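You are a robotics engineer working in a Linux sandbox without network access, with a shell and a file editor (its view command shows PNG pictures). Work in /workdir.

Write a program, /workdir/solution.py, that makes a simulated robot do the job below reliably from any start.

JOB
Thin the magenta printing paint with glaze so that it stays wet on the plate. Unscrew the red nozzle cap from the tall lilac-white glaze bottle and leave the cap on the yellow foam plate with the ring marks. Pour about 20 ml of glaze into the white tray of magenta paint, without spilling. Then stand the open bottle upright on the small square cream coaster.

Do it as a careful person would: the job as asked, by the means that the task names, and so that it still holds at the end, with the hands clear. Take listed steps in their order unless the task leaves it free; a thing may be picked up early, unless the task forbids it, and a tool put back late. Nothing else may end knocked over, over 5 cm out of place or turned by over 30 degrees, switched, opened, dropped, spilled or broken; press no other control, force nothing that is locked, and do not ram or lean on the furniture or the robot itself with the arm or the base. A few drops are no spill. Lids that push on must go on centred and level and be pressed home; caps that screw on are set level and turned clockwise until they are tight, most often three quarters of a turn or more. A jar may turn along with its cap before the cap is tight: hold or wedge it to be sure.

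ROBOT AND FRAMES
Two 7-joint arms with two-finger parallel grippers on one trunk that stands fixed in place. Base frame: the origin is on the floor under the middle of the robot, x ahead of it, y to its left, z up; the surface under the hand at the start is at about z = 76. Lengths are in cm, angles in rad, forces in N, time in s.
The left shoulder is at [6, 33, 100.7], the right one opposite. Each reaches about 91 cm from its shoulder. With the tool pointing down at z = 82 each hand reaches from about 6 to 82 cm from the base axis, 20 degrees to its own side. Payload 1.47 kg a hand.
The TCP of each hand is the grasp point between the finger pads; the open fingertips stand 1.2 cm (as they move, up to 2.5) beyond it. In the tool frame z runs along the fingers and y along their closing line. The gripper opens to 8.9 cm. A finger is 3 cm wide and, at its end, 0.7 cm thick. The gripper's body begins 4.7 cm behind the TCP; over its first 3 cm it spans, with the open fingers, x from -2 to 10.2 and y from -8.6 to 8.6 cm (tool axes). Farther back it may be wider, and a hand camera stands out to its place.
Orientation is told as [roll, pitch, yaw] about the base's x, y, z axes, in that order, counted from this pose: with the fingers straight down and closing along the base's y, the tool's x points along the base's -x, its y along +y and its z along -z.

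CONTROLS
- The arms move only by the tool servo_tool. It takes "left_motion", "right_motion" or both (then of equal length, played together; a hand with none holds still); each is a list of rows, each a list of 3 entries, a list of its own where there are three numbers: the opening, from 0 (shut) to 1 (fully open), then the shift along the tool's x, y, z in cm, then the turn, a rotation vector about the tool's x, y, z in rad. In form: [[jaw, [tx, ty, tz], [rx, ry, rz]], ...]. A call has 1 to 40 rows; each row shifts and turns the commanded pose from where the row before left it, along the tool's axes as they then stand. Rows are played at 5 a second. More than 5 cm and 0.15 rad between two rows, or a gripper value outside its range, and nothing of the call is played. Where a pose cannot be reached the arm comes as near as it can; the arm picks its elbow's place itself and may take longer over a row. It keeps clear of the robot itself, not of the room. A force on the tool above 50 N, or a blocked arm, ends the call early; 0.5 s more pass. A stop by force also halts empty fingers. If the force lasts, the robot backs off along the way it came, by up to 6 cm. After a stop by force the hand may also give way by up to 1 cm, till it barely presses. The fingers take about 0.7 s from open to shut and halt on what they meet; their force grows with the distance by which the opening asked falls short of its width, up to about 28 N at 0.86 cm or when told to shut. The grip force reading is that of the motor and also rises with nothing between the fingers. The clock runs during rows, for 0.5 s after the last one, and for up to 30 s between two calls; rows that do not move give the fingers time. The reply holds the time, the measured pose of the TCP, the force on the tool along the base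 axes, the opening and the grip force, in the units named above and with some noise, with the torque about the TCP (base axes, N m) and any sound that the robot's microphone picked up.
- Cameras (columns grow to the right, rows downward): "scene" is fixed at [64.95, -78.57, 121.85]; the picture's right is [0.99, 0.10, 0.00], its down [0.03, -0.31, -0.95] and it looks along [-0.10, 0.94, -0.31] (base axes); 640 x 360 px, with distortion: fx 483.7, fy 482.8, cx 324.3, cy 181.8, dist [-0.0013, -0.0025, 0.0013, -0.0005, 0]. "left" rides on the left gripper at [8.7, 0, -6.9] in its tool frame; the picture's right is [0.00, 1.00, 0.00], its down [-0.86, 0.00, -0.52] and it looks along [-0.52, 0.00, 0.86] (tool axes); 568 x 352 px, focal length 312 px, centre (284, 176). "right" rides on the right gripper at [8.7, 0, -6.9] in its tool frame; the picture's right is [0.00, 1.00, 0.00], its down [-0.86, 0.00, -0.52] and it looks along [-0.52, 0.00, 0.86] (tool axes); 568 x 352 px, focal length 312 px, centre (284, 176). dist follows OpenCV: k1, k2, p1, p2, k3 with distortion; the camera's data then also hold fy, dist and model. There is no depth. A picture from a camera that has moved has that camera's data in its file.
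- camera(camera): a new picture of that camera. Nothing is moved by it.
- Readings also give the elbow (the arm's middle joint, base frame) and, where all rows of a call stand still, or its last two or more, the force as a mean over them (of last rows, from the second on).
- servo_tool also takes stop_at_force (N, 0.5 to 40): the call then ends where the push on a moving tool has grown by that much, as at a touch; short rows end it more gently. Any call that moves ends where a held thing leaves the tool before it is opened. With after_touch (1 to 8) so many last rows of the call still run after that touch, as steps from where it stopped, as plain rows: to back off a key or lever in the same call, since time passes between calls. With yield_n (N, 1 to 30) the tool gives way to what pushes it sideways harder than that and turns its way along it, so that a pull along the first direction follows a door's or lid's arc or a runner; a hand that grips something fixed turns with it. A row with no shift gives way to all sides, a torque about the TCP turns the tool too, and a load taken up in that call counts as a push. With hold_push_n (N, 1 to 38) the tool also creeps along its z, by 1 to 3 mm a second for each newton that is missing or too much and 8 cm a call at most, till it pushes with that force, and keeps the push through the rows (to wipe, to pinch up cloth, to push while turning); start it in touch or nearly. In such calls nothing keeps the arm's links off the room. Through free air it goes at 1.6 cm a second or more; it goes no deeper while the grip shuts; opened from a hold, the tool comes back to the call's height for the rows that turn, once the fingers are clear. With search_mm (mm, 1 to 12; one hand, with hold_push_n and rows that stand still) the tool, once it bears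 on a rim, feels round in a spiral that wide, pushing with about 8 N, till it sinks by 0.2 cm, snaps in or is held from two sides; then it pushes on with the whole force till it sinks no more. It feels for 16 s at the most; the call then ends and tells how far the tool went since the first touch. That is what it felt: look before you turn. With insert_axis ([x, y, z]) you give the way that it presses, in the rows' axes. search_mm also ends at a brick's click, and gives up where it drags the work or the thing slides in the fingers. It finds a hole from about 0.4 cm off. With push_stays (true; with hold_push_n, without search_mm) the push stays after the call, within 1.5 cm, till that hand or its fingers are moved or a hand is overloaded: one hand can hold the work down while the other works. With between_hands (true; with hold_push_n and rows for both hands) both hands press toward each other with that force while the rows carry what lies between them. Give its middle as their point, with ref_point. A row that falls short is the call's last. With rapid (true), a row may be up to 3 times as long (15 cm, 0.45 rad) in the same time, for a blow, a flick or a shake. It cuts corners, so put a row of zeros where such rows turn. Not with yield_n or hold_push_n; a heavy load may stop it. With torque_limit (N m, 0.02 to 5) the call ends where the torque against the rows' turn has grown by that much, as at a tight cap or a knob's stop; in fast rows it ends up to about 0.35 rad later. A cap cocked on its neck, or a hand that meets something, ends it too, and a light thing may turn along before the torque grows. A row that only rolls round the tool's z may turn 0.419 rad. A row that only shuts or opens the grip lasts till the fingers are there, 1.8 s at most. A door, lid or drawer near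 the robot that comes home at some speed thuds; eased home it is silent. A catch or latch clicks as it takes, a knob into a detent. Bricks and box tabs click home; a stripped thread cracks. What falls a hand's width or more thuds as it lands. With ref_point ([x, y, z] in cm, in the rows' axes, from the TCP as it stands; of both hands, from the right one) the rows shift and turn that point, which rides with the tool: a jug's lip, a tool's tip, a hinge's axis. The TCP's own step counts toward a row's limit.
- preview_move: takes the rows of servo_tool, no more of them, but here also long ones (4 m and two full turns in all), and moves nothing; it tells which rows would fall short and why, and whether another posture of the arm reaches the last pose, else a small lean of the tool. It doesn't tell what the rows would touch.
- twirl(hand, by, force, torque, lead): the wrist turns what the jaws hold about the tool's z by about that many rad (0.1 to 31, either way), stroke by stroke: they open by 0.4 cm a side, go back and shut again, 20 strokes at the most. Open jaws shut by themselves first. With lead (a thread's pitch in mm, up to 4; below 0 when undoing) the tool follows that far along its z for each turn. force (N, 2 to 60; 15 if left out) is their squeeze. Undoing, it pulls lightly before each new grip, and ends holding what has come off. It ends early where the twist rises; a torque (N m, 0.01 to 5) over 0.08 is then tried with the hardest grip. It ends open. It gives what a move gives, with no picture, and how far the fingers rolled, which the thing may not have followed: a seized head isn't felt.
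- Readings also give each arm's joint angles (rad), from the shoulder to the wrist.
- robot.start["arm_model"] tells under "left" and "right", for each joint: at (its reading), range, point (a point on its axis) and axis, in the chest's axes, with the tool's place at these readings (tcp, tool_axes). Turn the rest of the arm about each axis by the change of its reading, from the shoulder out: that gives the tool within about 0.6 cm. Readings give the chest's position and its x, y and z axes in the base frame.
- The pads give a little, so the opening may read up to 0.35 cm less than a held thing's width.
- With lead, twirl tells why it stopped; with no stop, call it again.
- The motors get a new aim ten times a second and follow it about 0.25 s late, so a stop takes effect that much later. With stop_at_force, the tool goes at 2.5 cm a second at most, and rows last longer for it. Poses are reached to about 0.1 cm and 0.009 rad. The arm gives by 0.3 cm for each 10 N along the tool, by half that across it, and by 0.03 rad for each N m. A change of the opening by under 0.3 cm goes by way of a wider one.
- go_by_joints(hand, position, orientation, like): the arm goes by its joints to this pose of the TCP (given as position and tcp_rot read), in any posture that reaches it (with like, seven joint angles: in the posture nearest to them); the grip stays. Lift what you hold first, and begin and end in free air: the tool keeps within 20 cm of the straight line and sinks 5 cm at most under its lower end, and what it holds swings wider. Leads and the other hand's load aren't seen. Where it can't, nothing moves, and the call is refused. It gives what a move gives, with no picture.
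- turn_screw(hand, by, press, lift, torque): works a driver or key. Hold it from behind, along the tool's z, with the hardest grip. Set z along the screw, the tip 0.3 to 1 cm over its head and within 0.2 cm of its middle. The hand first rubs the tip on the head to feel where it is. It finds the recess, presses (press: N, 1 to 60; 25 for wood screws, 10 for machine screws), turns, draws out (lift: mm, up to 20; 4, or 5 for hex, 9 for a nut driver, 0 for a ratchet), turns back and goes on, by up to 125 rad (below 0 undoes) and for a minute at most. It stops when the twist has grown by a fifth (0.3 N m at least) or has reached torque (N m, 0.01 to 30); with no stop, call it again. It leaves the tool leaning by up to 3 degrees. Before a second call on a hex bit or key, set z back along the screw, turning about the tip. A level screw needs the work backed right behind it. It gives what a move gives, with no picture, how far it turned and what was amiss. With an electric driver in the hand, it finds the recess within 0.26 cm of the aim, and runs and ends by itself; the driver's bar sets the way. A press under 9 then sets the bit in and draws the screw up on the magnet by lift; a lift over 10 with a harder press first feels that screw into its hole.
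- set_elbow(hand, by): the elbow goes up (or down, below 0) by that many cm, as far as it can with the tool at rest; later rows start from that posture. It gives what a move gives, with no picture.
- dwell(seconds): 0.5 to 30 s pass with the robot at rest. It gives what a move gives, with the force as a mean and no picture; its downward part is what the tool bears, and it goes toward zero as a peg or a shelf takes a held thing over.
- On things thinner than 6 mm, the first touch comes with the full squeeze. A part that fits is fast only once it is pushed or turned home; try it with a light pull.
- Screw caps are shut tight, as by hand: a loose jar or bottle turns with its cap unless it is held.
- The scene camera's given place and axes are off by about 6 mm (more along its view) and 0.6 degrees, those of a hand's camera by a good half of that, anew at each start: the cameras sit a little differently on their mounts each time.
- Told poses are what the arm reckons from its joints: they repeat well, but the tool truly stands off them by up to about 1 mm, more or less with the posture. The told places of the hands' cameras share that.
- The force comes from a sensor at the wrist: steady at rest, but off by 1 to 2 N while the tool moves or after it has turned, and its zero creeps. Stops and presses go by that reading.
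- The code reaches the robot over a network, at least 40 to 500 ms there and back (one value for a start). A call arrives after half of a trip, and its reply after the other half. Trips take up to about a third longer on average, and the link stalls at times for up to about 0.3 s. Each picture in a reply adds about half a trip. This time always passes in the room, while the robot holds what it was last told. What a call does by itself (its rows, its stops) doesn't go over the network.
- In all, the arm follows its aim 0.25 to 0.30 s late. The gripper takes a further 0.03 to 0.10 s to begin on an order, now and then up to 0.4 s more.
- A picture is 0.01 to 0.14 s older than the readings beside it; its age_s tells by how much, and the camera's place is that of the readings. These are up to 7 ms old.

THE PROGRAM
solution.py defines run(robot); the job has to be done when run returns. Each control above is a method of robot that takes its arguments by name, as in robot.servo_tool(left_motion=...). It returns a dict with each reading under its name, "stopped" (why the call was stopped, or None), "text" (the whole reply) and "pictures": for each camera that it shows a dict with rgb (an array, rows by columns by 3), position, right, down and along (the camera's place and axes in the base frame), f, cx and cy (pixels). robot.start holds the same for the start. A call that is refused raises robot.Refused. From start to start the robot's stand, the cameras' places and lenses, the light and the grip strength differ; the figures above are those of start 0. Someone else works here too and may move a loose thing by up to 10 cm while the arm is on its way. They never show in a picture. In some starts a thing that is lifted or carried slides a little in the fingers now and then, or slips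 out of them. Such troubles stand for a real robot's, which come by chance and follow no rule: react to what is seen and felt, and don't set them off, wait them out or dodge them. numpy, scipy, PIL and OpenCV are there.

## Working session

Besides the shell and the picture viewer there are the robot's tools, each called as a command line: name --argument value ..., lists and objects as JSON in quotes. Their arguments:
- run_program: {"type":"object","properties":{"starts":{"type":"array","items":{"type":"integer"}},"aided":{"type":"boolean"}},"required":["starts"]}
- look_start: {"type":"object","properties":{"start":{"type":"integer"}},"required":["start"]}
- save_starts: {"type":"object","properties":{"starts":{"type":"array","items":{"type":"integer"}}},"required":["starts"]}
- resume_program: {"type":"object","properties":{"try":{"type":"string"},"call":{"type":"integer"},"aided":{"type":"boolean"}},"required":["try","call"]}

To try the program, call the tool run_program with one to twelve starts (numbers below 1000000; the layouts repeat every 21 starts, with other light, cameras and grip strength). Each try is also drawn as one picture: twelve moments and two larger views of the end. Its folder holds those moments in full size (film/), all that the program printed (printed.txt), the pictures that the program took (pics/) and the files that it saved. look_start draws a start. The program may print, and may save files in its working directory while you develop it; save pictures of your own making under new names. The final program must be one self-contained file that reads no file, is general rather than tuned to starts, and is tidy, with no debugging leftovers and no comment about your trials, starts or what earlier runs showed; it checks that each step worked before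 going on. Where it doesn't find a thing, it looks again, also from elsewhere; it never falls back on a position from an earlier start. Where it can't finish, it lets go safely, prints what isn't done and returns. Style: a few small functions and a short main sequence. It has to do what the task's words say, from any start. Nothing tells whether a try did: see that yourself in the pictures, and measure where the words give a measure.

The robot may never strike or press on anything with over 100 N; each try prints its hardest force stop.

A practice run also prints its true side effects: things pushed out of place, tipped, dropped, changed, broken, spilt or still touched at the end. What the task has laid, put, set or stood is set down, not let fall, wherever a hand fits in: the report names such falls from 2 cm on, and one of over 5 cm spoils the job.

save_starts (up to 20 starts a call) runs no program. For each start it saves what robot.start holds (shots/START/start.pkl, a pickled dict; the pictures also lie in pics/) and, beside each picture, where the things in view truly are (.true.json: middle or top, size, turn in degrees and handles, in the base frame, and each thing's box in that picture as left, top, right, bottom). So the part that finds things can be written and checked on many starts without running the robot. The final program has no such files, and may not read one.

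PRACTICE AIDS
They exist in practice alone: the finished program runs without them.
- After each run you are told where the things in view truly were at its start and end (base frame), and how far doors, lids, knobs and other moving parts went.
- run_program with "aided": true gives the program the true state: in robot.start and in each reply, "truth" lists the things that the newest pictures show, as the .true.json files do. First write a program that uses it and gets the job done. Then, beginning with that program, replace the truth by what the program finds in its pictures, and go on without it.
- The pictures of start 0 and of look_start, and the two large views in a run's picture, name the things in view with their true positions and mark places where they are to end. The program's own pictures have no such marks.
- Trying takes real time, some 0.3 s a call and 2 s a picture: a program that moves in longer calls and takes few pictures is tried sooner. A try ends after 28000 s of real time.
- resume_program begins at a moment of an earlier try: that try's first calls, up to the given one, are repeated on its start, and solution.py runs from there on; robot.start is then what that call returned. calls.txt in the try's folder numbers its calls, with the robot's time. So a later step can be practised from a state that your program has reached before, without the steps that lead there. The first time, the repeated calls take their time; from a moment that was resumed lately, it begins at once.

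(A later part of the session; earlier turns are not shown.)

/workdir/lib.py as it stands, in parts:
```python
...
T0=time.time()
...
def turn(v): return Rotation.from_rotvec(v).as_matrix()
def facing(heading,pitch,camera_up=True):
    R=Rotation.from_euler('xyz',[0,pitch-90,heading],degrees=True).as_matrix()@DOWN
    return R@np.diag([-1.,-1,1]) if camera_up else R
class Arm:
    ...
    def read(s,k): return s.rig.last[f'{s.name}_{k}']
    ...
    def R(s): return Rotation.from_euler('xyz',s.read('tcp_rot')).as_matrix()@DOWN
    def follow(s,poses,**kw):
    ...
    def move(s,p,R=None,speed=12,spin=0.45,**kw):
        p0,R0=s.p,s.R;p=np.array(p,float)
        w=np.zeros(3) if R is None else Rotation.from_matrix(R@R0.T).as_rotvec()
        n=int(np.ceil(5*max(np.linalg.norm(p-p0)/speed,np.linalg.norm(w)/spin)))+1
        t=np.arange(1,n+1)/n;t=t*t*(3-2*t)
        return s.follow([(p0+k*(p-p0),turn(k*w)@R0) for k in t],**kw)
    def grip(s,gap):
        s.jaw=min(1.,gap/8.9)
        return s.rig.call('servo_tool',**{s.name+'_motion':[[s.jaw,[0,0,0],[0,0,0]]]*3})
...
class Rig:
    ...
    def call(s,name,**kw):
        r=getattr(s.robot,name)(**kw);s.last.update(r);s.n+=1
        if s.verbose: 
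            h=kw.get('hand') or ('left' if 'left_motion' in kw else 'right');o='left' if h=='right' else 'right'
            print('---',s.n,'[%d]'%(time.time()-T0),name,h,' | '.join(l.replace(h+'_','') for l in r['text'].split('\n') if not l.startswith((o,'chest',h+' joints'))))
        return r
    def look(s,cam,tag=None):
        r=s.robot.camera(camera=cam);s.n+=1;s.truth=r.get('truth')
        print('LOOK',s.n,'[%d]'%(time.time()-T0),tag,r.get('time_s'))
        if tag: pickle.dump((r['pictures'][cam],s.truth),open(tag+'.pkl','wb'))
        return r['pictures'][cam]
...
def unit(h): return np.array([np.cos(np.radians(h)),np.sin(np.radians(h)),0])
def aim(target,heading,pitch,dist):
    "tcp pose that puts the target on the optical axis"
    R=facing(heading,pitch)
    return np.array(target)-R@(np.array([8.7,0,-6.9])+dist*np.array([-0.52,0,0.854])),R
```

View /tmp/m.png

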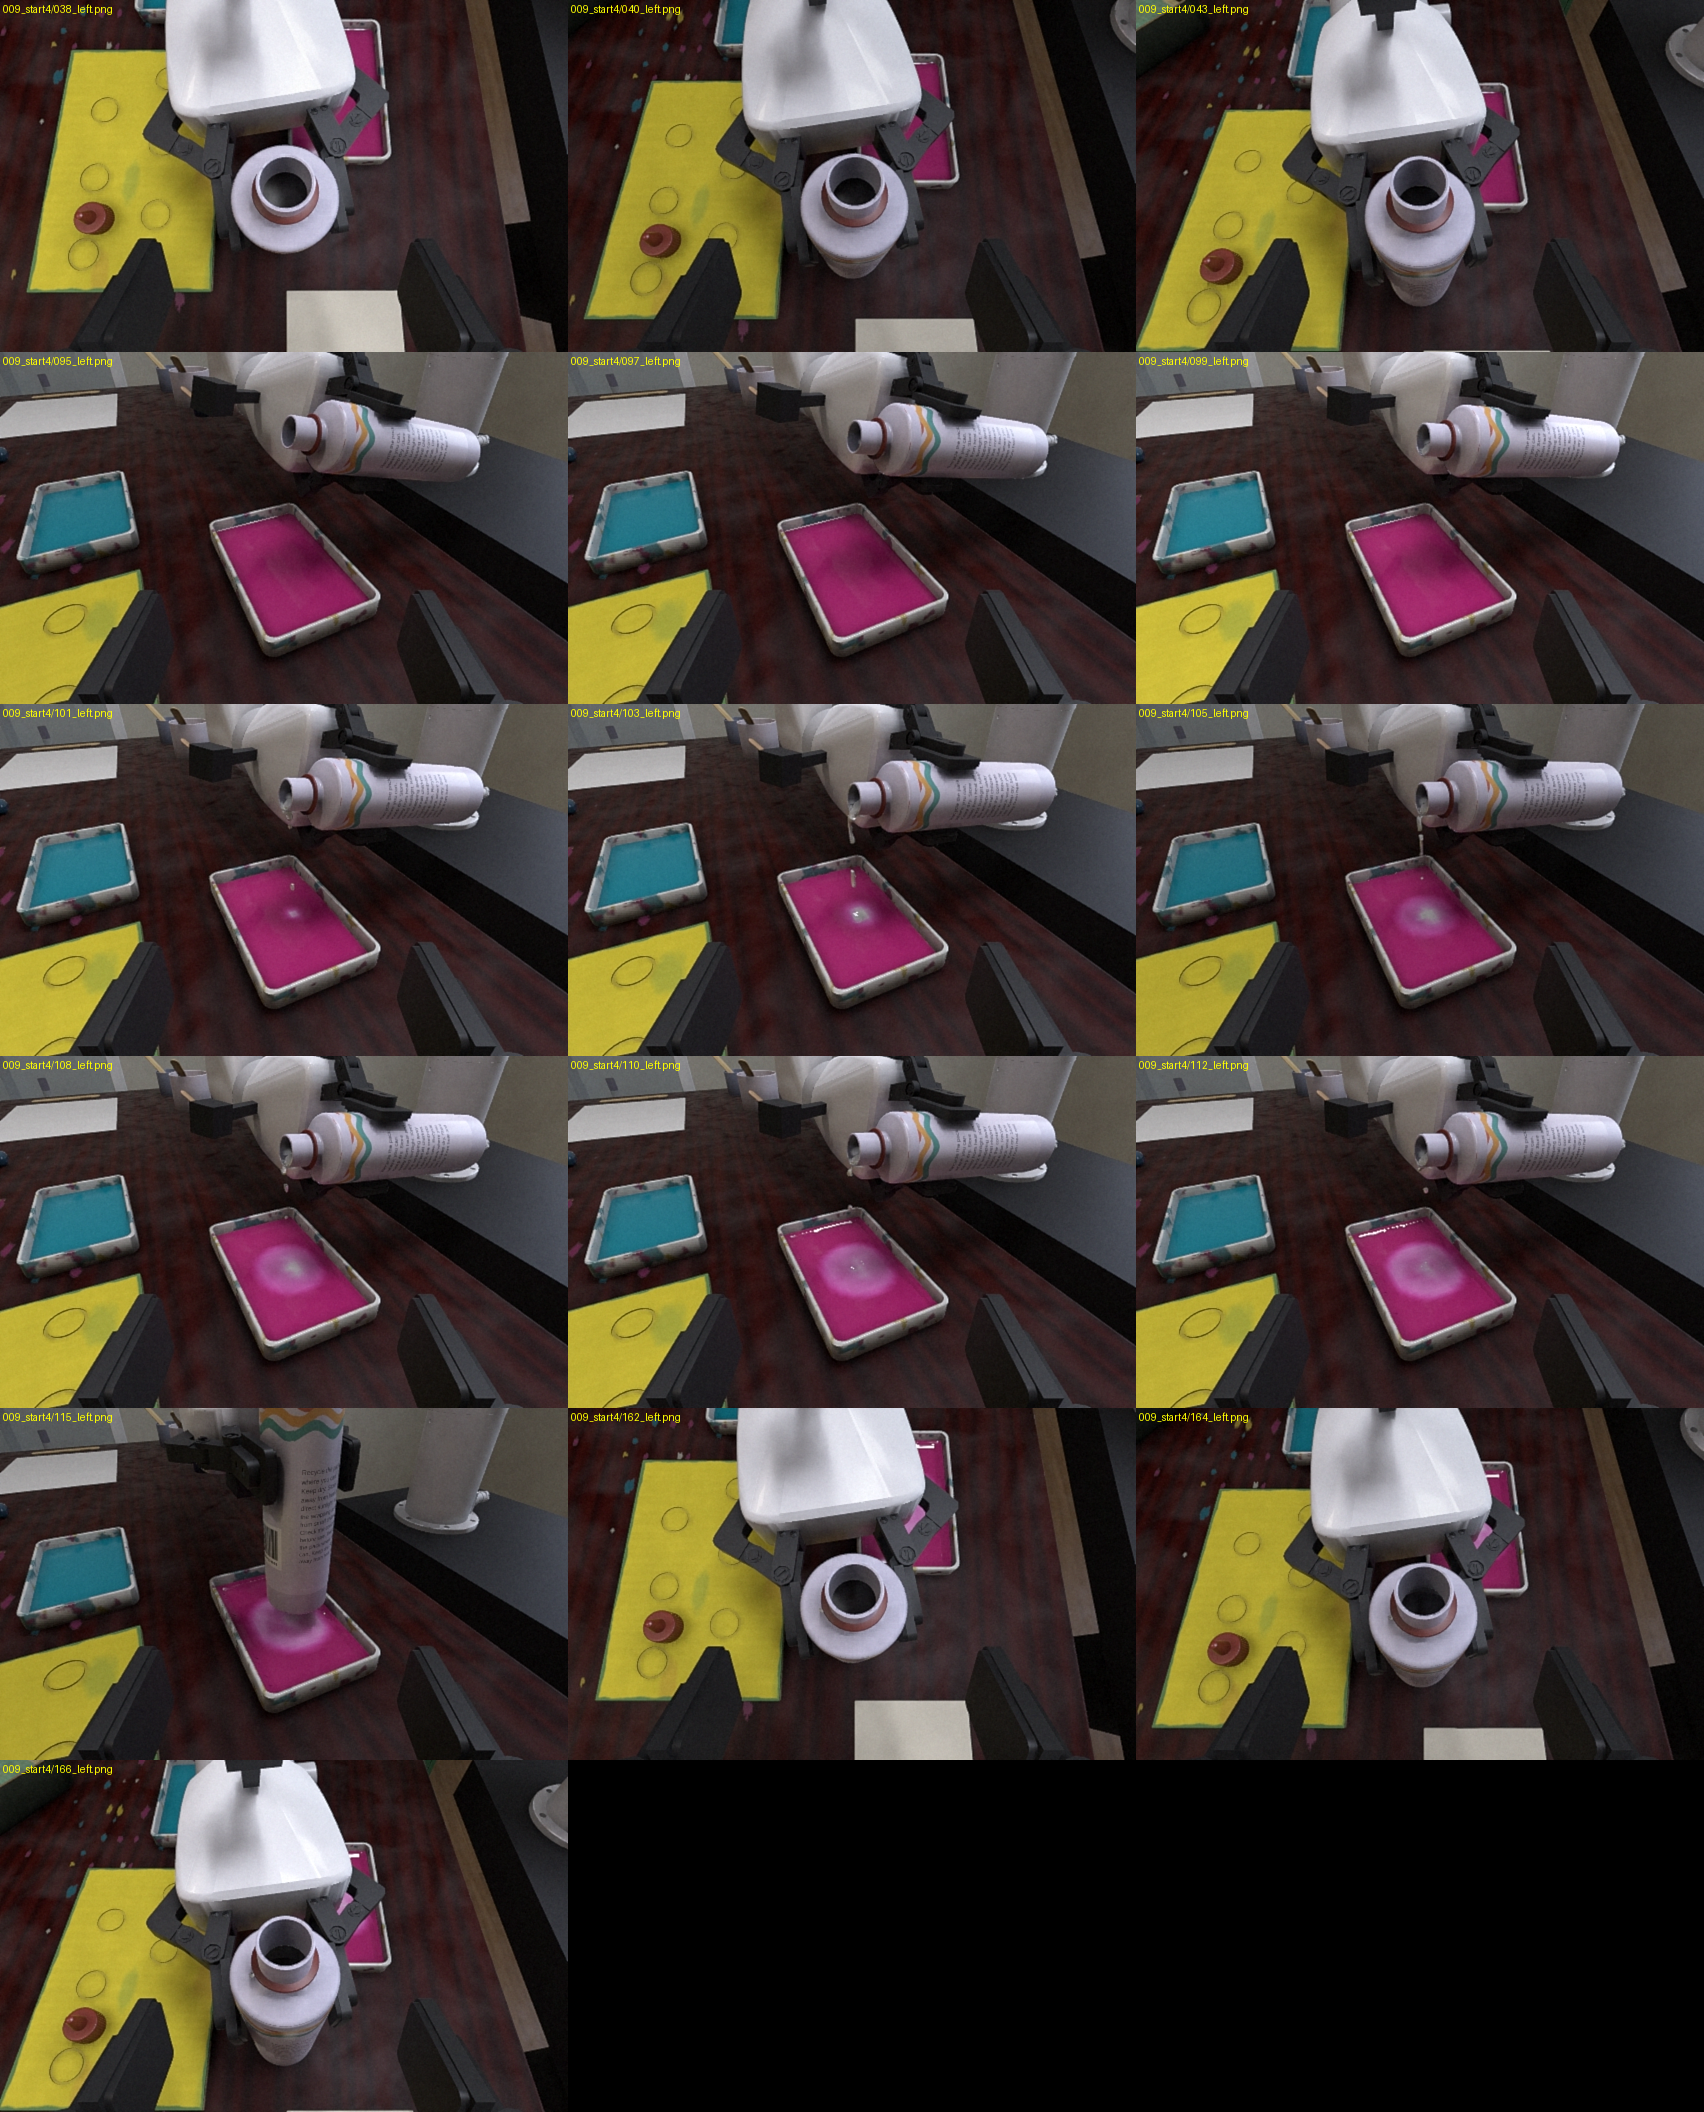

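```bash
cd /workdir && cat > e8.py <<'EOF'
def run(robot):
    g=Rig(robot);L,Rr=g.left,g.right;a=Rr
    b=np.array([87.7,-6.7,76]);c=np.array([45,-5.2,94.8])
    tray=np.array([40,b[1]-11.3,76]);plate=np.array([61,b[1]+1,76.7]);coaster=np.array([40,b[1]+11.7,76.3])
    L.move(L.p+4*UP,speed=5)
    j=L.read('joint angles')[6]-0.8;p,R=L.p,L.R
    L.follow([(p+k*(plate+22*UP-p),R@turn([0,0,j*k])) for k in np.linspace(0,1,18)[1:]])
    g.look('left','overplate')
    L.move(plate+4*UP,speed=15)
    L.move(plate+2*UP,speed=1.5,stop_at_force=3)
    L.grip(4.2)
    L.move(plate+8*UP);g.look('left','capleft');L.move(plate+25*UP+[-1,8,0],speed=15);L.jaw=1;pass
    L.move([45,c[1]+15,102],facing(-100,25));g.look('left','via')
    def weigh(tag,n):
        g.verbose=False;F=[];u=a.R.T@UP
        def row(j,dz): return [j,(u*dz).tolist(),[0,0,0]]
        o=5.5/8.9
        load=[row(0,0),row(0,.26),row(0,.02),row(0,.02)]+[row(0,0)]*6
        unload=[row(0,-.26),row(0,-.02),row(o,0),row(o,-.02)]+[row(o,0)]*6
        for i in range(n):
            r=g.call('servo_tool',right_motion=unload if i%2 else load);F.append([r['time_s']]+r['right_mean force']+r['right_contact_force']+r['right_position'])
        g.verbose=True;np.save(tag+'.npy',F);F=np.array(F);d=np.abs(np.diff(F[:,3]));print('WEIGH',tag,d.mean(),d.std(),time.time()-T0,F[-1,0]-F[0,0]);a.grip(0)
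    weigh('w0',40);g.look('right','held')
    p0,R0=a.p,a.R;d=unit(0);Rz=turn([0,0,np.radians(-10)]);lip0=c-1.4*UP+1.1*unit(10)
    def pose(th):
        T=turn(np.cross(UP,d)*np.radians(th))@Rz;t=np.radians(th)
        p=tray+T@(p0-lip0);p[2]=76+max(3+10.5*np.cos(t)+2.4*np.sin(t),10.3)
        return p,T@R0
    a.move(p0+3*UP,speed=5);a.move(*pose(0),speed=8)
    L.move(*aim(tray+4*UP,-115,5,24))
    ax=R0.T@UP
    def tilt(t0,t1,n):
        a.follow([pose(t) for t in np.linspace(t0,t1,n+1)[1:]]);print('TILT',t1,np.degrees(np.arccos((a.R@ax)[2])))
    xs,ys=np.meshgrid(np.arange(-3.8,3.85,0.1),np.arange(-5.5,5.51,0.1));X=np.stack([xs,ys,0*xs+.4],-1)+tray
    def pale(tag):
        p=g.look('left',tag);D=X-p['position'];z=D@p['along']
        w=cv2.remap(p['rgb'].astype('f4'),(p['cx']+p['f']*(D@p['right'])/z).astype('f4'),(p['cy']+p['f']*(D@p['down'])/z).astype('f4'),cv2.INTER_LINEAR)
        return w[...,1]/(w[...,0]+1)
    tilt(0,75,18);q=pale('a0');q0=np.median(q);m=cv2.erode((q<q0+0.2).astype('u1'),np.ones((3,3)))>0
    th=75
    for i in range(12):
        t1=min(th+2,83);tilt(th,t1,1);th=t1
        A=((pale('b%d'%i)>q0+0.15*(1-q0))&m).sum()/100;print('AREA',A)
        if A>22: break
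    tilt(th,70,2);print('AREA',((pale('c0')>q0+0.15*(1-q0))&m).sum()/100);g.look('right','r70')
    tilt(70,40,6);print('AREA',((pale('c1')>q0+0.15*(1-q0))&m).sum()/100);tilt(40,0,8)
    L.move([45,c[1]+15,102],facing(-100,25))
    a.move(p0+3*UP,R0,speed=8);a.move(p0,R0,speed=3);a.grip(5.5);weigh('w1',40)
    g.look('left','after');g.look('right','rafter')
    L.move([42,c[1]+28,108],facing(-100,35));g.look('left','coast')
    R1=facing(112,3);T=R1@R0.T;foot=np.array([45,-5.2,76]);q=coaster+T@(p0-foot)
    a.move(p0+3*UP,speed=5);a.move(q+2.5*UP,R1,speed=8);g.look('left','coast2');a.move(q-0.5*UP,speed=2,stop_at_force=4);a.grip(8.9)
    a.move(q-9*unit(112)+1*UP,speed=8);g.look('right','end');a.move(a.p+15*UP-8*unit(112));g.look('right','end2');g.look('left','end3')
EOF
cat lib.py e8.py > solution.py
```

```text
(no output)
```

resume_program --try "005_start4" --call 17 --aided true

```text
start 4: the program ran to its end; ended at 398 s after 137 calls; force stops 0; side effects: none; picture: runs/010_start4/film.png
truly, at the start (base frame, cm): glaze bottle middle [87.7, -6.7, 84.7], turned -86.0 degrees; paint tray middle [40.0, -18.0, 77.0], turned -90.0 degrees; blank pulpboard coaster middle [40.0, 5.0, 76.1], turned -90.0 degrees; gel printing plate middle [61.7, 19.5, 76.6], turned -90.0 degrees; paint tray middle [55.5, -33.5, 77.0], turned -88.0 degrees; craft foam plate middle [58.6, -11.2, 76.3], turned -90.0 degrees
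truly, at the end (base frame, cm): glaze bottle middle [39.9, 5.3, 85.0], turned -18.0 degrees; paint tray middle [40.0, -18.0, 77.0], turned -90.0 degrees; blank pulpboard coaster middle [40.0, 5.0, 76.1], turned -90.0 degrees; craft foam plate middle [58.6, -11.2, 76.3], turned -90.0 degrees; nozzle cap middle [61.0, -5.8, 78.2], turned -113.0 degrees; paint tray middle [55.5, -33.5, 77.0], turned -88.0 degrees; gel printing plate middle [61.7, 19.5, 76.6], turned -90.0 degrees
97] | tcp_rot: [-0.004, 0.96, 1.396] | contact_force: [-0.1, 0.5, 0.5] | wrist_torque: [0.02, 0.01, 0.02] | finger_gap: 8.87 | grasp_force: 0.1 | joint angles: [0.0, -0.215, -0.232, 2.152, 0.817, 1.644, -2.093] | elbow: [4.79, 34.17, 130.39]
LOOK 127 [982] coast None
--- 128 [985] servo_tool right time_s: 383.9 | position: [45.0, -5.78, 89.42] | tcp_rot: [0.063, 1.515, -1.328] | contact_force: [-0.3, 0.4, -2.4] | wrist_torque: [-0.04, -0.03, -0.03] | finger_gap: 4.67 | grasp_force: 27.8 | joint angles: [-0.393, 0.511, 0.496, 2.224, 1.321, 1.372, -2.649] | elbow: [23.9, -37.71, 124.0]
--- 129 [991] servo_tool right time_s: 386.7 | position: [40.19, 4.6, 89.37] | tcp_rot: [0.019, 1.517, -1.173] | contact_force: [-0.4, 0.5, -1.9] | wrist_torque: [-0.12, -0.07, -0.03] | finger_gap: 4.67 | grasp_force: 27.3 | joint angles: [-0.206, 0.595, 0.593, 2.143, 1.321, 1.279, -2.608] | elbow: [26.19, -34.21, 122.49]
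LOOK 130 [993] coast2 None
--- 131 [998] servo_tool right time_s: 389.8 | position: [40.23, 4.48, 86.89] | tcp_rot: [0.047, 1.517, -1.145] | contact_force: [0.1, 0.2, -0.6] | wrist_torque: [0.07, -0.02, 0.02] | finger_gap: 4.67 | grasp_force: 27.2 | joint angles: [-0.19, 0.663, 0.572, 2.122, 1.304, 1.26, -2.649] | elbow: [27.69, -34.29, 121.1] | stopped in row 9 (right hand): the force on the tool changed by as much as was asked; the commanded pose now lies on the row's line, as far along as the tool got
--- 132 [1001] servo_tool right time_s: 391.7 | position: [40.12, 4.47, 86.91] | tcp_rot: [-0.002, 1.514, -1.196] | contact_force: [0.0, -0.2, -0.4] | mean force: [0.06, -0.03, -0.39] | wrist_torque: [0.05, 0.02, -0.01] | finger_gap: 8.87 | grasp_force: 0.0 | joint angles: [-0.19, 0.661, 0.574, 2.126, 1.306, 1.26, -2.649] | elbow: [27.58, -34.3, 121.12]
--- 133 [1004] servo_tool right time_s: 394.0 | position: [43.61, -3.86, 87.85] | tcp_rot: [0.003, 1.515, -1.19] | contact_force: [-0.3, 0.1, -0.2] | wrist_torque: [0.03, 0.02, -0.03] | finger_gap: 8.87 | grasp_force: 0.1 | joint angles: [-0.318, 0.639, 0.487, 2.08, 1.15, 1.419, -2.595] | elbow: [26.9, -37.3, 121.39]
LOOK 134 [1006] end None
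--- 135 [1010] servo_tool right time_s: 397.3 | position: [46.57, -11.27, 102.81] | tcp_rot: [-0.002, 1.515, -1.196] | contact_force: [-0.1, 0.0, -0.4] | wrist_torque: [0.05, 0.02, -0.03] | finger_gap: 8.87 | grasp_force: 0.1 | joint angles: [-0.489, 0.349, 0.48, 2.0, 1.134, 1.731, -2.327] | elbow: [19.78, -37.6, 126.61]
LOOK 136 [1011] end2 None
LOOK 137 [1012] end3 None
```

```bash
cd /workdir; grep -e ^WEIGH -e ^AREA -e ^TILT runs/010*/printed.txt; python3 -c "
import numpy as np
np.set_printoptions(precision=2,suppress=True,linewidth=170)
for t in ('w0','w1'):
    F=np.load('runs/010_start4/'+t+'.npy');print(F[::2,3],F[1::2,3],F[::2,6],F[1::2,6],F[:4,9],F[-4:,9],sep='\n')
    print(np.abs(np.diff(F[:,6])).mean(),np.abs(np.diff(F[:,6])).std(),np.diff(F[:,1:3],axis=0).std(0))
"; python3 -c "
import pickle
p,t=pickle.load(open('runs/010_start4/c0.pkl','rb'))
for x in t: print(x)
print({k:(v if k!='rgb' else v.shape) for k,v in p.items()})"
```

```text
WEIGH w0 2.8371794871794873 0.16865909658620698 233.49420547485352 121.6
TILT 75 74.81898394013596
TILT 77 76.99249374387934
AREA 0.0
TILT 79 79.32466797195369
AREA 0.0
TILT 81 81.1271403909562
AREA 2.73
TILT 83 82.71253556421205
AREA 6.53
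TILT 83 82.79248729700669
AREA 14.72
TILT 83 83.42171100557508
AREA 21.02
TILT 83 82.49997823726584
AREA 28.16
TILT 70 70.38252585396634
AREA 30.11
TILT 40 40.23535730564412
AREA 29.69
TILT 0 0.39383693467194375
WEIGH w1 2.602307692307692 0.18671878675013867 968.995903968811 122.49999999999997
[-2.76 -2.55 -2.46 -2.56 -2.67 -2.63 -2.53 -2.89 -2.79 -2.74 -2.58 -2.7  -2.93 -2.69 -2.75 -2.82 -2.38 -2.71 -2.56 -2.63]
[0.09 0.04 0.34 0.01 0.08 0.2  0.33 0.12 0.03 0.05 0.25 0.3  0.1  0.24 0.22 0.25 0.18 0.26 0.19 0.19]
[-2.8 -2.7 -2.5 -2.5 -2.6 -2.7 -2.4 -2.8 -2.6 -2.7 -2.9 -2.7 -2.9 -2.6 -2.7 -2.8 -2.4 -2.7 -2.7 -2.5]
[ 0.3  0.   0.2  0.1  0.1  0.   0.4  0.2 -0.1  0.   0.3  0.3  0.1  0.3  0.1  0.3 -0.1  0.4  0.2  0.3]
[86.8  86.52 86.81 86.56]
[86.78 86.52 86.78 86.53]
2.8230769230769224 0.2212569436390217 [0.19 0.21]
[-2.43 -2.37 -2.31 -2.26 -2.4  -2.38 -2.2  -2.1  -2.33 -2.18 -2.55 -2.55 -2.3  -2.46 -2.24 -2.49 -2.21 -2.32 -2.19 -2.08]
[0.06 0.26 0.24 0.11 0.07 0.26 0.17 0.2  0.22 0.25 0.39 0.44 0.44 0.43 0.46 0.16 0.36 0.34 0.46 0.58]
[-2.4 -2.3 -2.3 -2.2 -2.4 -2.  -2.3 -2.2 -2.5 -2.1 -2.5 -2.5 -2.4 -2.5 -2.4 -2.6 -2.2 -2.2 -2.2 -2.1]
[0.  0.2 0.4 0.  0.  0.3 0.3 0.1 0.2 0.2 0.2 0.5 0.4 0.4 0.5 0.1 0.6 0.2 0.5 0.7]
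[86.82 86.58 86.84 86.56]
[86.78 86.62 86.81 86.62]
2.592307692307692 0.24430394623492388 [0.19 0.23]
{'name': 'glaze bottle', 'centre': [31.4, -17.7, 85.7], 'size': [4.8, 4.8, 17.4], 'yaw': -66.0, 'tilt': 70, 'foot_top_z': [79.6, 91.7]}
{'name': 'paint tray', 'centre': [40.0, -18.0, 77.0], 'size': [14.5, 9.0, 2.0], 'yaw': -90.0, 'tilt': 0, 'foot_top_z': [76.0, 78.0]}
{'name': 'blank pulpboard coaster', 'centre': [40.0, 5.0, 76.1], 'size': [9.5, 9.5, 0.3], 'yaw': -90.0, 'tilt': 0, 'foot_top_z': [76.0, 76.3]}
{'name': 'craft foam plate', 'centre': [58.6, -11.2, 76.3], 'size': [22.9, 15.2, 0.7], 'yaw': -90.0, 'tilt': 0, 'foot_top_z': [76.0, 76.7]}
{'name': 'nozzle cap', 'centre': [61.0, -5.8, 78.2], 'size': [2.7, 2.7, 3.0], 'yaw': -113.0, 'tilt': 0, 'foot_top_z': [76.7, 79.7]}
{'name': 'paint tray', 'centre': [55.5, -33.5, 77.0], 'size': [14.5, 9.0, 2.0], 'yaw': -88.0, 'tilt': 0, 'foot_top_z': [76.0, 78.0]}
{'name': 'gel printing plate', 'centre': [61.7, 19.5, 76.6], 'size': [27.0, 21.6, 1.2], 'yaw': -90.0, 'tilt': 0, 'foot_top_z': [76.0, 77.2]}
{'name': 'tape dispenser', 'centre': [85.3, 7.8, 79.1], 'size': [10.8, 2.6, 6.3], 'yaw': -78.0, 'tilt': 0, 'foot_top_z': [76.0, 82.3]}
{'position': array([48.12, -0.39, 94.07]), 'right': array([-0.9064,  0.4223,  0.    ]), 'down': array([ 0.2481,  0.5325, -0.8093]), 'along': array([-0.3418, -0.7336, -0.5874]), 'f': 312.0, 'cx': 284.0, 'cy': 176.0, 'age_s': 0.035, 'rgb': (352, 568, 3)}
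```

View /workdir/runs/010_start4/film.png

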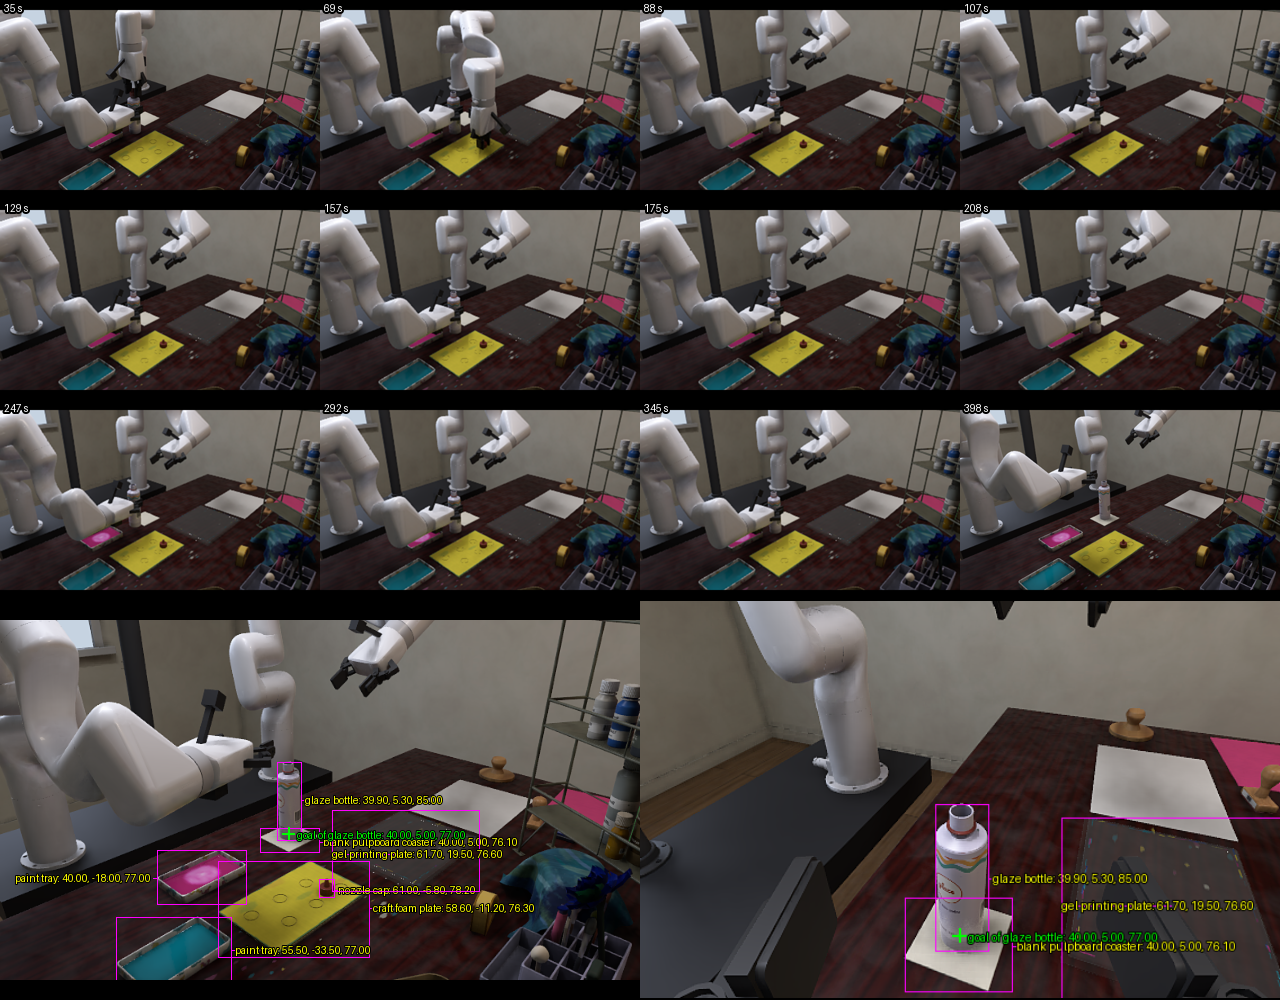

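```bash
cd /workdir && cat > pm.py <<'EOF'
import sys,pickle
from PIL import Image,ImageDraw
out,cols,sc=sys.argv[1],int(sys.argv[2]),float(sys.argv[3]);fs=sys.argv[4:]
ims=[Image.fromarray(pickle.load(open(f,'rb'))[0]['rgb']) for f in fs]
w=int(max(i.width for i in ims)*sc);h=int(max(i.height for i in ims)*sc)
W=Image.new('RGB',(w*cols,h*((len(ims)+cols-1)//cols)))
for k,(i,f) in enumerate(zip(ims,fs)):
    i=i.resize((int(i.width*sc),int(i.height*sc)),Image.BICUBIC);ImageDraw.Draw(i).text((3,3),f.replace('runs/',''),fill=(255,255,0))
    W.paste(i,(k%cols*w,k//cols*h))
W.save(out)
EOF
ls runs/00[2347]*/*.pkl | tr '\n' ' '; python3 pm.py /tmp/m.png 3 1 runs/010*/{overplate,capleft,via,held,r70,coast,coast2,end,end2}.pkl runs/005*/{far_right,near,hold,top1}.pkl runs/002*/far_left.pkl runs/002*/near.pkl
```

```text
runs/002_start0/at.pkl runs/002_start0/far_left.pkl runs/002_start0/far_right.pkl runs/002_start0/held.pkl runs/002_start0/near.pkl runs/003_start5/far_left.pkl runs/003_start5/far_right.pkl runs/003_start5/hold.pkl runs/003_start5/near.pkl runs/003_start5/top1.pkl runs/003_start5/top2.pkl runs/003_start5/top3.pkl runs/003_start5/top4.pkl runs/003_start5/top5.pkl runs/004_start5/capdown.pkl runs/004_start5/capleft.pkl runs/004_start5/into.pkl runs/004_start5/into2.pkl runs/004_start5/open.pkl runs/007_start4/after.pkl runs/007_start4/into.pkl runs/007_start4/p36.pkl runs/007_start4/p50.pkl runs/007_start4/p60.pkl runs/007_start4/p66.pkl runs/007_start4/p70.pkl runs/007_start4/p73.pkl runs/007_start4/p76.pkl runs/007_start4/p78.pkl runs/007_start4/p80.pkl runs/007_start4/p82.pkl runs/007_start4/p84.pkl runs/007_start4/p86.pkl 
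```

View /tmp/m.png

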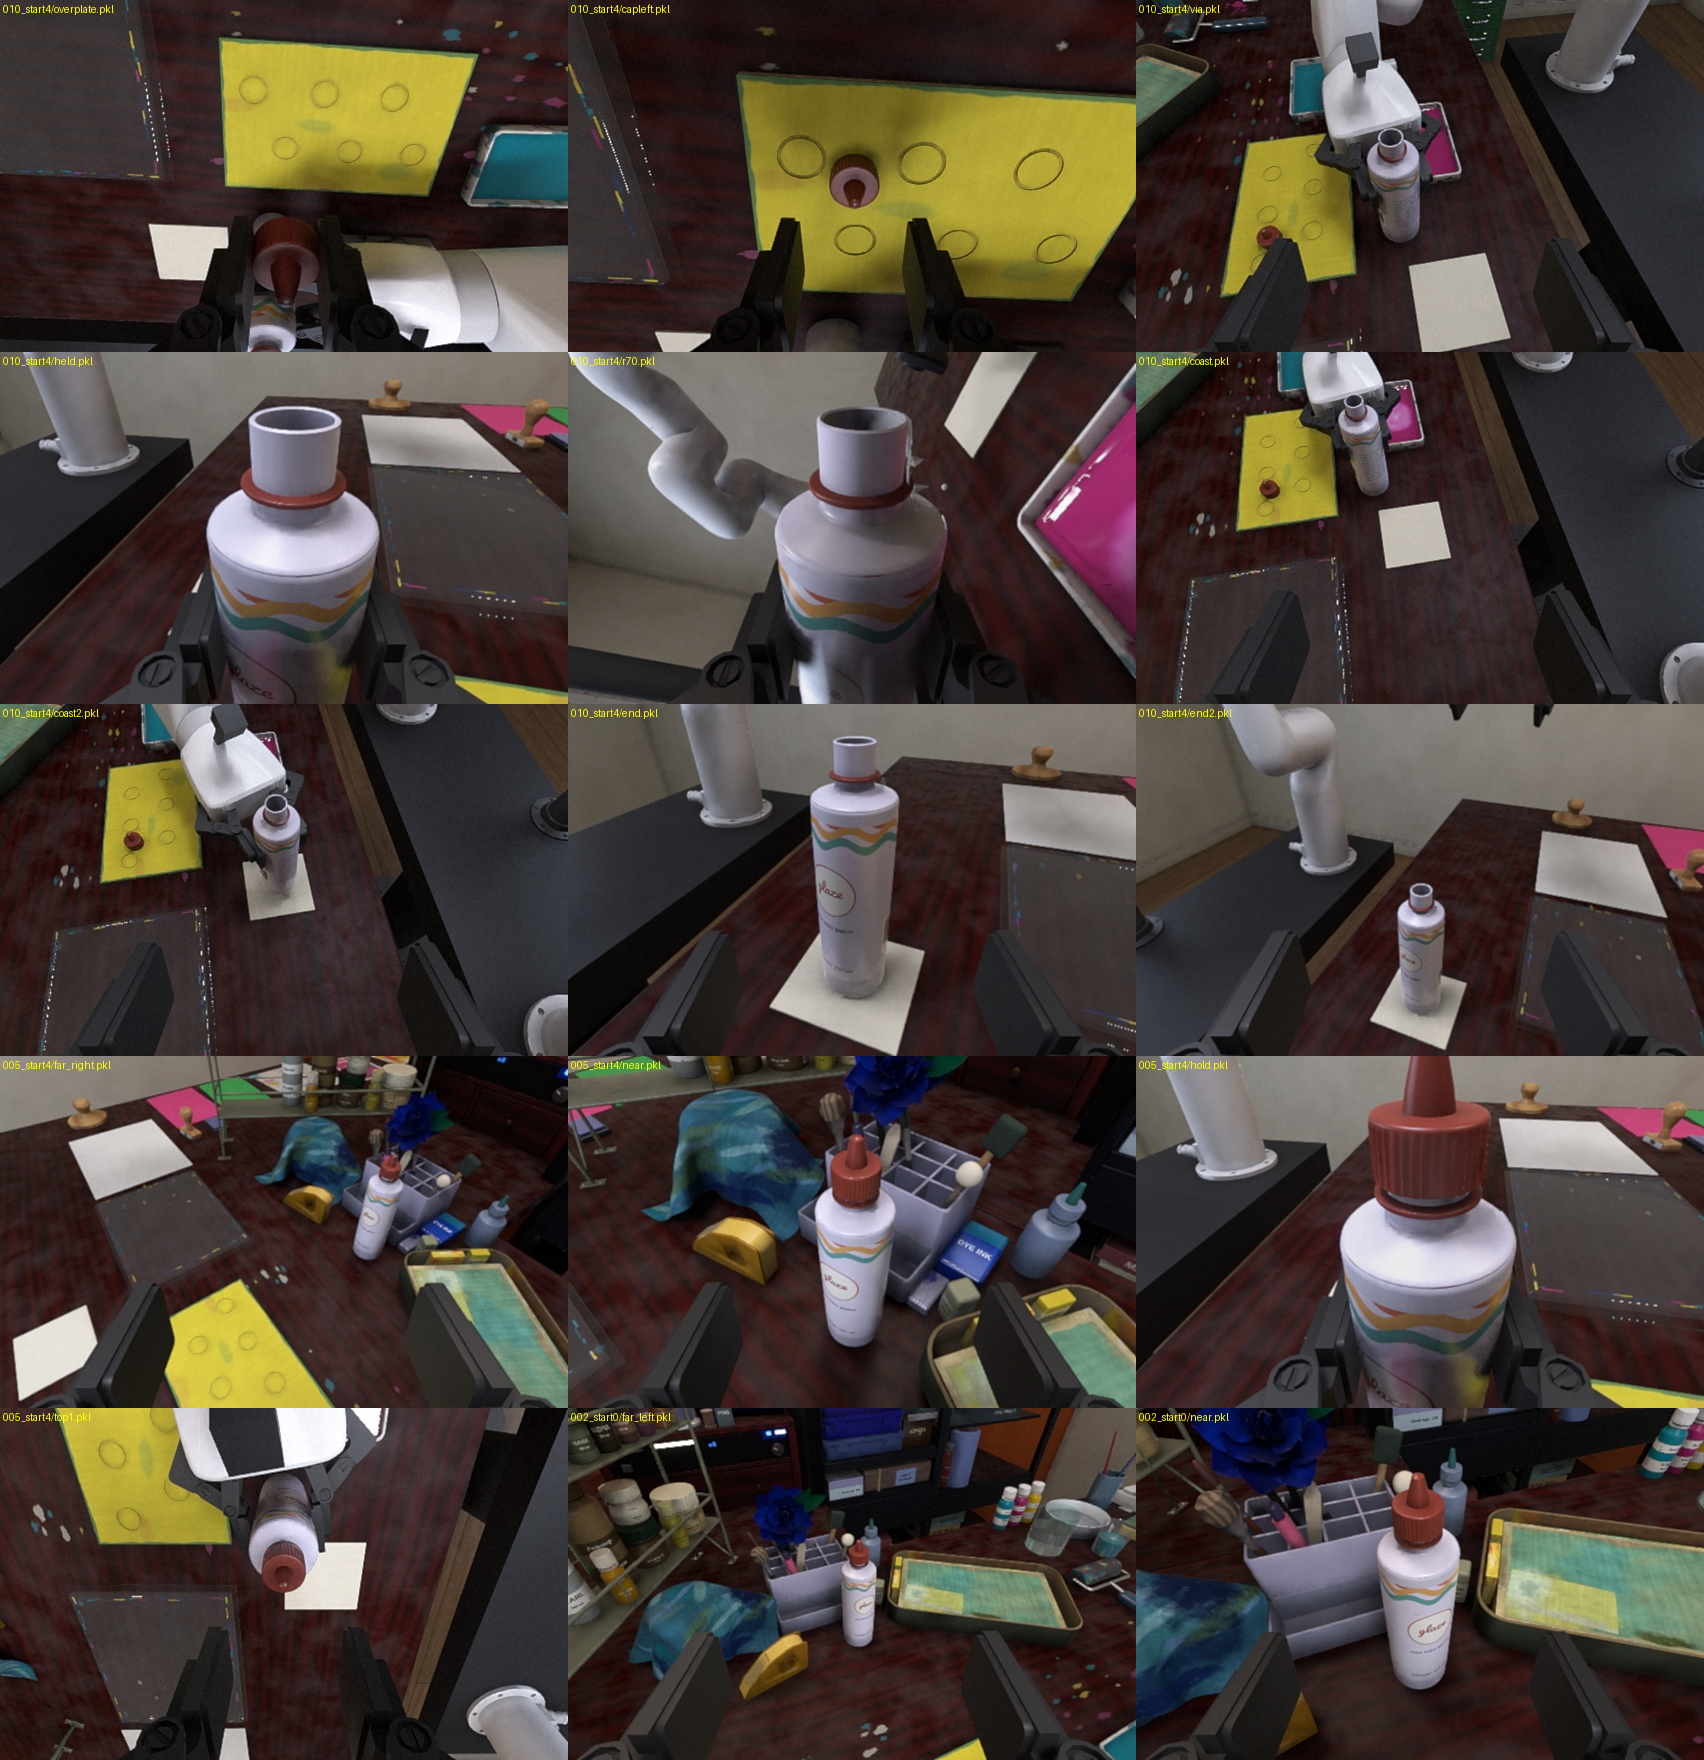

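```bash
cd /workdir && cat > see.py <<'EOF'
import cv2
import numpy as np
from scipy.spatial.transform import Rotation

UP = np.array([0.0, 0.0, 1.0])
TABLE = 76.0


def sample(picture, image, points):
    """The image's values where these base-frame points show; 0 outside the view."""
    rays = (points - picture["position"]).astype(np.float32)
    depth = np.maximum(rays @ picture["along"], 1e-3)
    u = picture["cx"] + picture["f"] * (rays @ picture["right"]) / depth
    v = picture["cy"] + picture["f"] * (rays @ picture["down"]) / depth
    u, v = np.clip([u, v], -9, 9999).astype(np.float32)
    return cv2.remap(image.astype(np.float32), u, v, cv2.INTER_LINEAR)


def colours(picture):
    r, g, b = cv2.split(cv2.GaussianBlur(picture["rgb"].astype(np.float32), (0, 0), 0.8))
    return dict(
        red=np.clip(r - np.maximum(g, b) - np.abs(g - b), 0, 70) / 70,
        pale=np.clip(np.minimum(np.minimum(r, g), b), 0, 150) / 150,
    )


def grid(centre, reach, step):
    offsets = np.arange(-reach, reach + step / 2, step)
    x, y = np.meshgrid(offsets, offsets)
    return centre + np.stack([x, y, 0 * x], axis=-1)

BODY = [(2.3, z) for z in (1, 4, 7, 10, 13.8, 14.3)] + [(1.8, 14.8)]
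NECK = [(1.05, z) for z in (16.4, 17.1)]
RING = [(1.3, 15.7)]
CAP = [(1.28, z) for z in (16.4, 17.0, 17.6)]+[(0.4,18.3)]

def contrast(picture, image, feet, outline):
    toward = (picture["position"] - feet) * [1, 1, 0]
    toward /= np.linalg.norm(toward, axis=-1, keepdims=True) + 1e-6
    across = np.cross(UP, toward)
    def mean(margin, angles):
        return np.mean([sample(picture, image, feet + z * UP + (r + margin) * (np.cos(a) * toward + np.sin(a) * across))
                        for r, z in outline for a in angles], axis=0)
    return np.maximum(mean(0, (-1.3, -0.6, 0, 0.6, 1.3)) - 0.7*mean(0.35, (-1.5, 1.5)), 0)

def bottle_score(picture, feet, capped):
    c=colours(picture)
    return np.sqrt(contrast(picture,c['red'],feet,CAP if capped else RING)*contrast(picture,c['pale'],feet,BODY if capped else BODY+NECK))

def find_bottle(picture,capped):
    foot=np.array([62,0,TABLE]);out=[]
    for reach,step in ((40,0.5),(1,0.05)):
        feet=grid(foot,reach,step);s=bottle_score(picture,feet,capped)
        foot=feet.reshape(-1,3)[s.argmax()]
        if reach>5: second=s[np.linalg.norm(feet-foot,axis=-1)>5].max()
    return foot,s.max(),second
EOF
cat > t1.py <<'EOF'
import pickle,glob,time
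from see import *
np.set_printoptions(precision=2,suppress=True)
for f in sorted(glob.glob('runs/*/*.pkl')):
    p,t=pickle.load(open(f,'rb'))
    if not t: continue
    b=[x for x in t if 'bottle' in x['name']]
    if not b or b[0]['tilt']>3: continue
    b=b[0];c=np.array(b['centre']);caps=[x for x in t if 'cap' in x['name']]
    capped=not any(k in f for k in ('004_','007_','010_','into'))
    t0=time.time();foot,s,s2=find_bottle(p,capped)
    print(f,capped,(foot-c)[:2],b['foot_top_z'],'%.2f %.2f %.2fs'%(s,s2,time.time()-t0))
EOF
python3 t1.py
```

```text
runs/002_start0/at.pkl True [ 1.95 -0.35] [76.0, 93.4] 0.41 0.21 0.08s
runs/002_start0/far_left.pkl True [ 1.2 -0.2] [76.0, 93.4] 0.61 0.19 0.06s
runs/002_start0/far_right.pkl True [1.25 1.2 ] [76.0, 93.4] 0.56 0.18 0.07s
runs/002_start0/held.pkl True [ 4.9 -2.6] [79.8, 97.3] 0.41 0.23 0.06s
runs/002_start0/near.pkl True [ 0.95 -0.1 ] [76.0, 93.4] 0.70 0.20 0.06s
runs/003_start5/far_left.pkl True [ 1.8  -0.85] [76.0, 93.4] 0.57 0.17 0.07s
runs/003_start5/far_right.pkl True [1.3  0.95] [76.0, 93.4] 0.59 0.23 0.07s
runs/003_start5/hold.pkl True [0.   0.15] [76.0, 93.4] 0.34 0.29 0.06s
runs/003_start5/near.pkl True [0.75 0.65] [76.0, 93.4] 0.62 0.20 0.07s
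runs/003_start5/top1.pkl True [ 0.1  -0.05] [76.0, 93.4] 0.39 0.22 0.07s
runs/003_start5/top2.pkl True [-2.05  9.15] [76.0, 93.4] 0.25 0.24 0.07s
runs/003_start5/top3.pkl True [-0.1   0.35] [76.0, 93.4] 0.44 0.21 0.07s
runs/003_start5/top4.pkl True [-0.05  0.7 ] [76.0, 93.4] 0.31 0.17 0.07s
runs/003_start5/top5.pkl True [ 0.25 -0.6 ] [76.0, 93.4] 0.33 0.18 0.07s
runs/004_start5/capdown.pkl False [-24.  -40.9] [76.0, 93.4] 0.00 0.00 0.06s
runs/004_start5/capleft.pkl False [ 5.6  -1.45] [76.0, 93.4] 0.13 0.00 0.06s
runs/004_start5/into.pkl False [ 12.4 -17.9] [76.0, 93.4] 0.17 0.15 0.06s
runs/004_start5/into2.pkl False [ 13.  -10.5] [76.0, 93.4] 0.18 0.17 0.06s
runs/004_start5/open.pkl False [-0.15  0.85] [76.0, 93.4] 0.31 0.22 0.06s
runs/005_start4/far_right.pkl True [2.   1.35] [76.0, 93.4] 0.58 0.27 0.07s
runs/005_start4/hold.pkl True [-0.1   2.25] [76.0, 93.4] 0.35 0.27 0.07s
runs/005_start4/into.pkl False [-1.2  -0.75] [76.0, 93.4] 0.35 0.24 0.06s
runs/005_start4/near.pkl True [1.  0.6] [76.0, 93.4] 0.65 0.20 0.07s
runs/005_start4/top1.pkl True [0.   1.05] [76.0, 93.4] 0.46 0.26 0.07s
runs/007_start4/into.pkl False [-6.1   9.75] [76.0, 93.4] 0.32 0.21 0.06s
runs/010_start4/after.pkl False [-1.9   8.85] [76.0, 93.4] 0.23 0.22 0.07s
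runs/010_start4/capleft.pkl False [-24.  -35.8] [76.0, 93.4] 0.00 0.00 0.06s
runs/010_start4/coast.pkl False [0.05 0.5 ] [76.0, 93.4] 0.30 0.21 0.06s
runs/010_start4/coast2.pkl False [  0.2 -18.9] [78.7, 96.2] 0.18 0.18 0.06s
runs/010_start4/end.pkl False [-0.95  2.6 ] [76.3, 93.7] 0.37 0.23 0.06s
runs/010_start4/end2.pkl False [-0.35  1.25] [76.3, 93.7] 0.39 0.30 0.06s
runs/010_start4/end3.pkl False [2.7  1.65] [76.3, 93.7] 0.19 0.18 0.06s
runs/010_start4/held.pkl False [0.2  1.15] [76.0, 93.4] 0.40 0.26 0.06s
runs/010_start4/overplate.pkl False [5.45 6.9 ] [76.0, 93.4] 0.24 0.17 0.06s
runs/010_start4/rafter.pkl False [0.   1.15] [76.0, 93.4] 0.38 0.24 0.06s
runs/010_start4/via.pkl False [0.  0.1] [76.0, 93.4] 0.32 0.22 0.06s
```

```bash
cd /workdir && cat > t2.py <<'EOF'
import pickle,glob,time
from see import *
from PIL import Image
out=[]
for f in ['005_start4/near','003_start5/near','002_start0/near','005_start4/hold','003_start5/hold','010_start4/end','010_start4/held']:
    p,t=pickle.load(open('runs/'+f+'.pkl','rb'))
    c=np.array([x for x in t if 'bottle' in x['name']][0]['centre']);c[2]=76
    def pr(X):
        D=X-p['position'];z=D@p['along'];return np.stack([p['cx']+p['f']*(D@p['right'])/z,p['cy']+p['f']*(D@p['down'])/z],-1)
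    m=pr(c+16*UP);s=np.linalg.norm(c+16*UP-p['position'])/312*55
    M=np.array([[s,0,210-s*m[0]],[0,s,260-s*m[1]]])
    im=cv2.warpAffine(p['rgb'],M,(420,520),flags=cv2.INTER_CUBIC)
    a=np.linspace(0,6.29,60)
    for r,z in [(2.4,14.3),(1.35,15.7),(1.35,16.2),(1.35,17.8),(0.25,19.2),(1.1,17.4)]:
        q=pr(c+np.stack([r*np.cos(a),r*np.sin(a),z+0*a],-1))*s+M[:,2]
        cv2.polylines(im,[q.astype('i4')],True,(0,255,0),1)
    out.append(im)
out.append(out[0]*0)
Image.fromarray(np.vstack([np.hstack(out[:4]),np.hstack(out[4:])])).save('/tmp/m.png')
EOF
python3 t2.py
```

```text
(no output)
```

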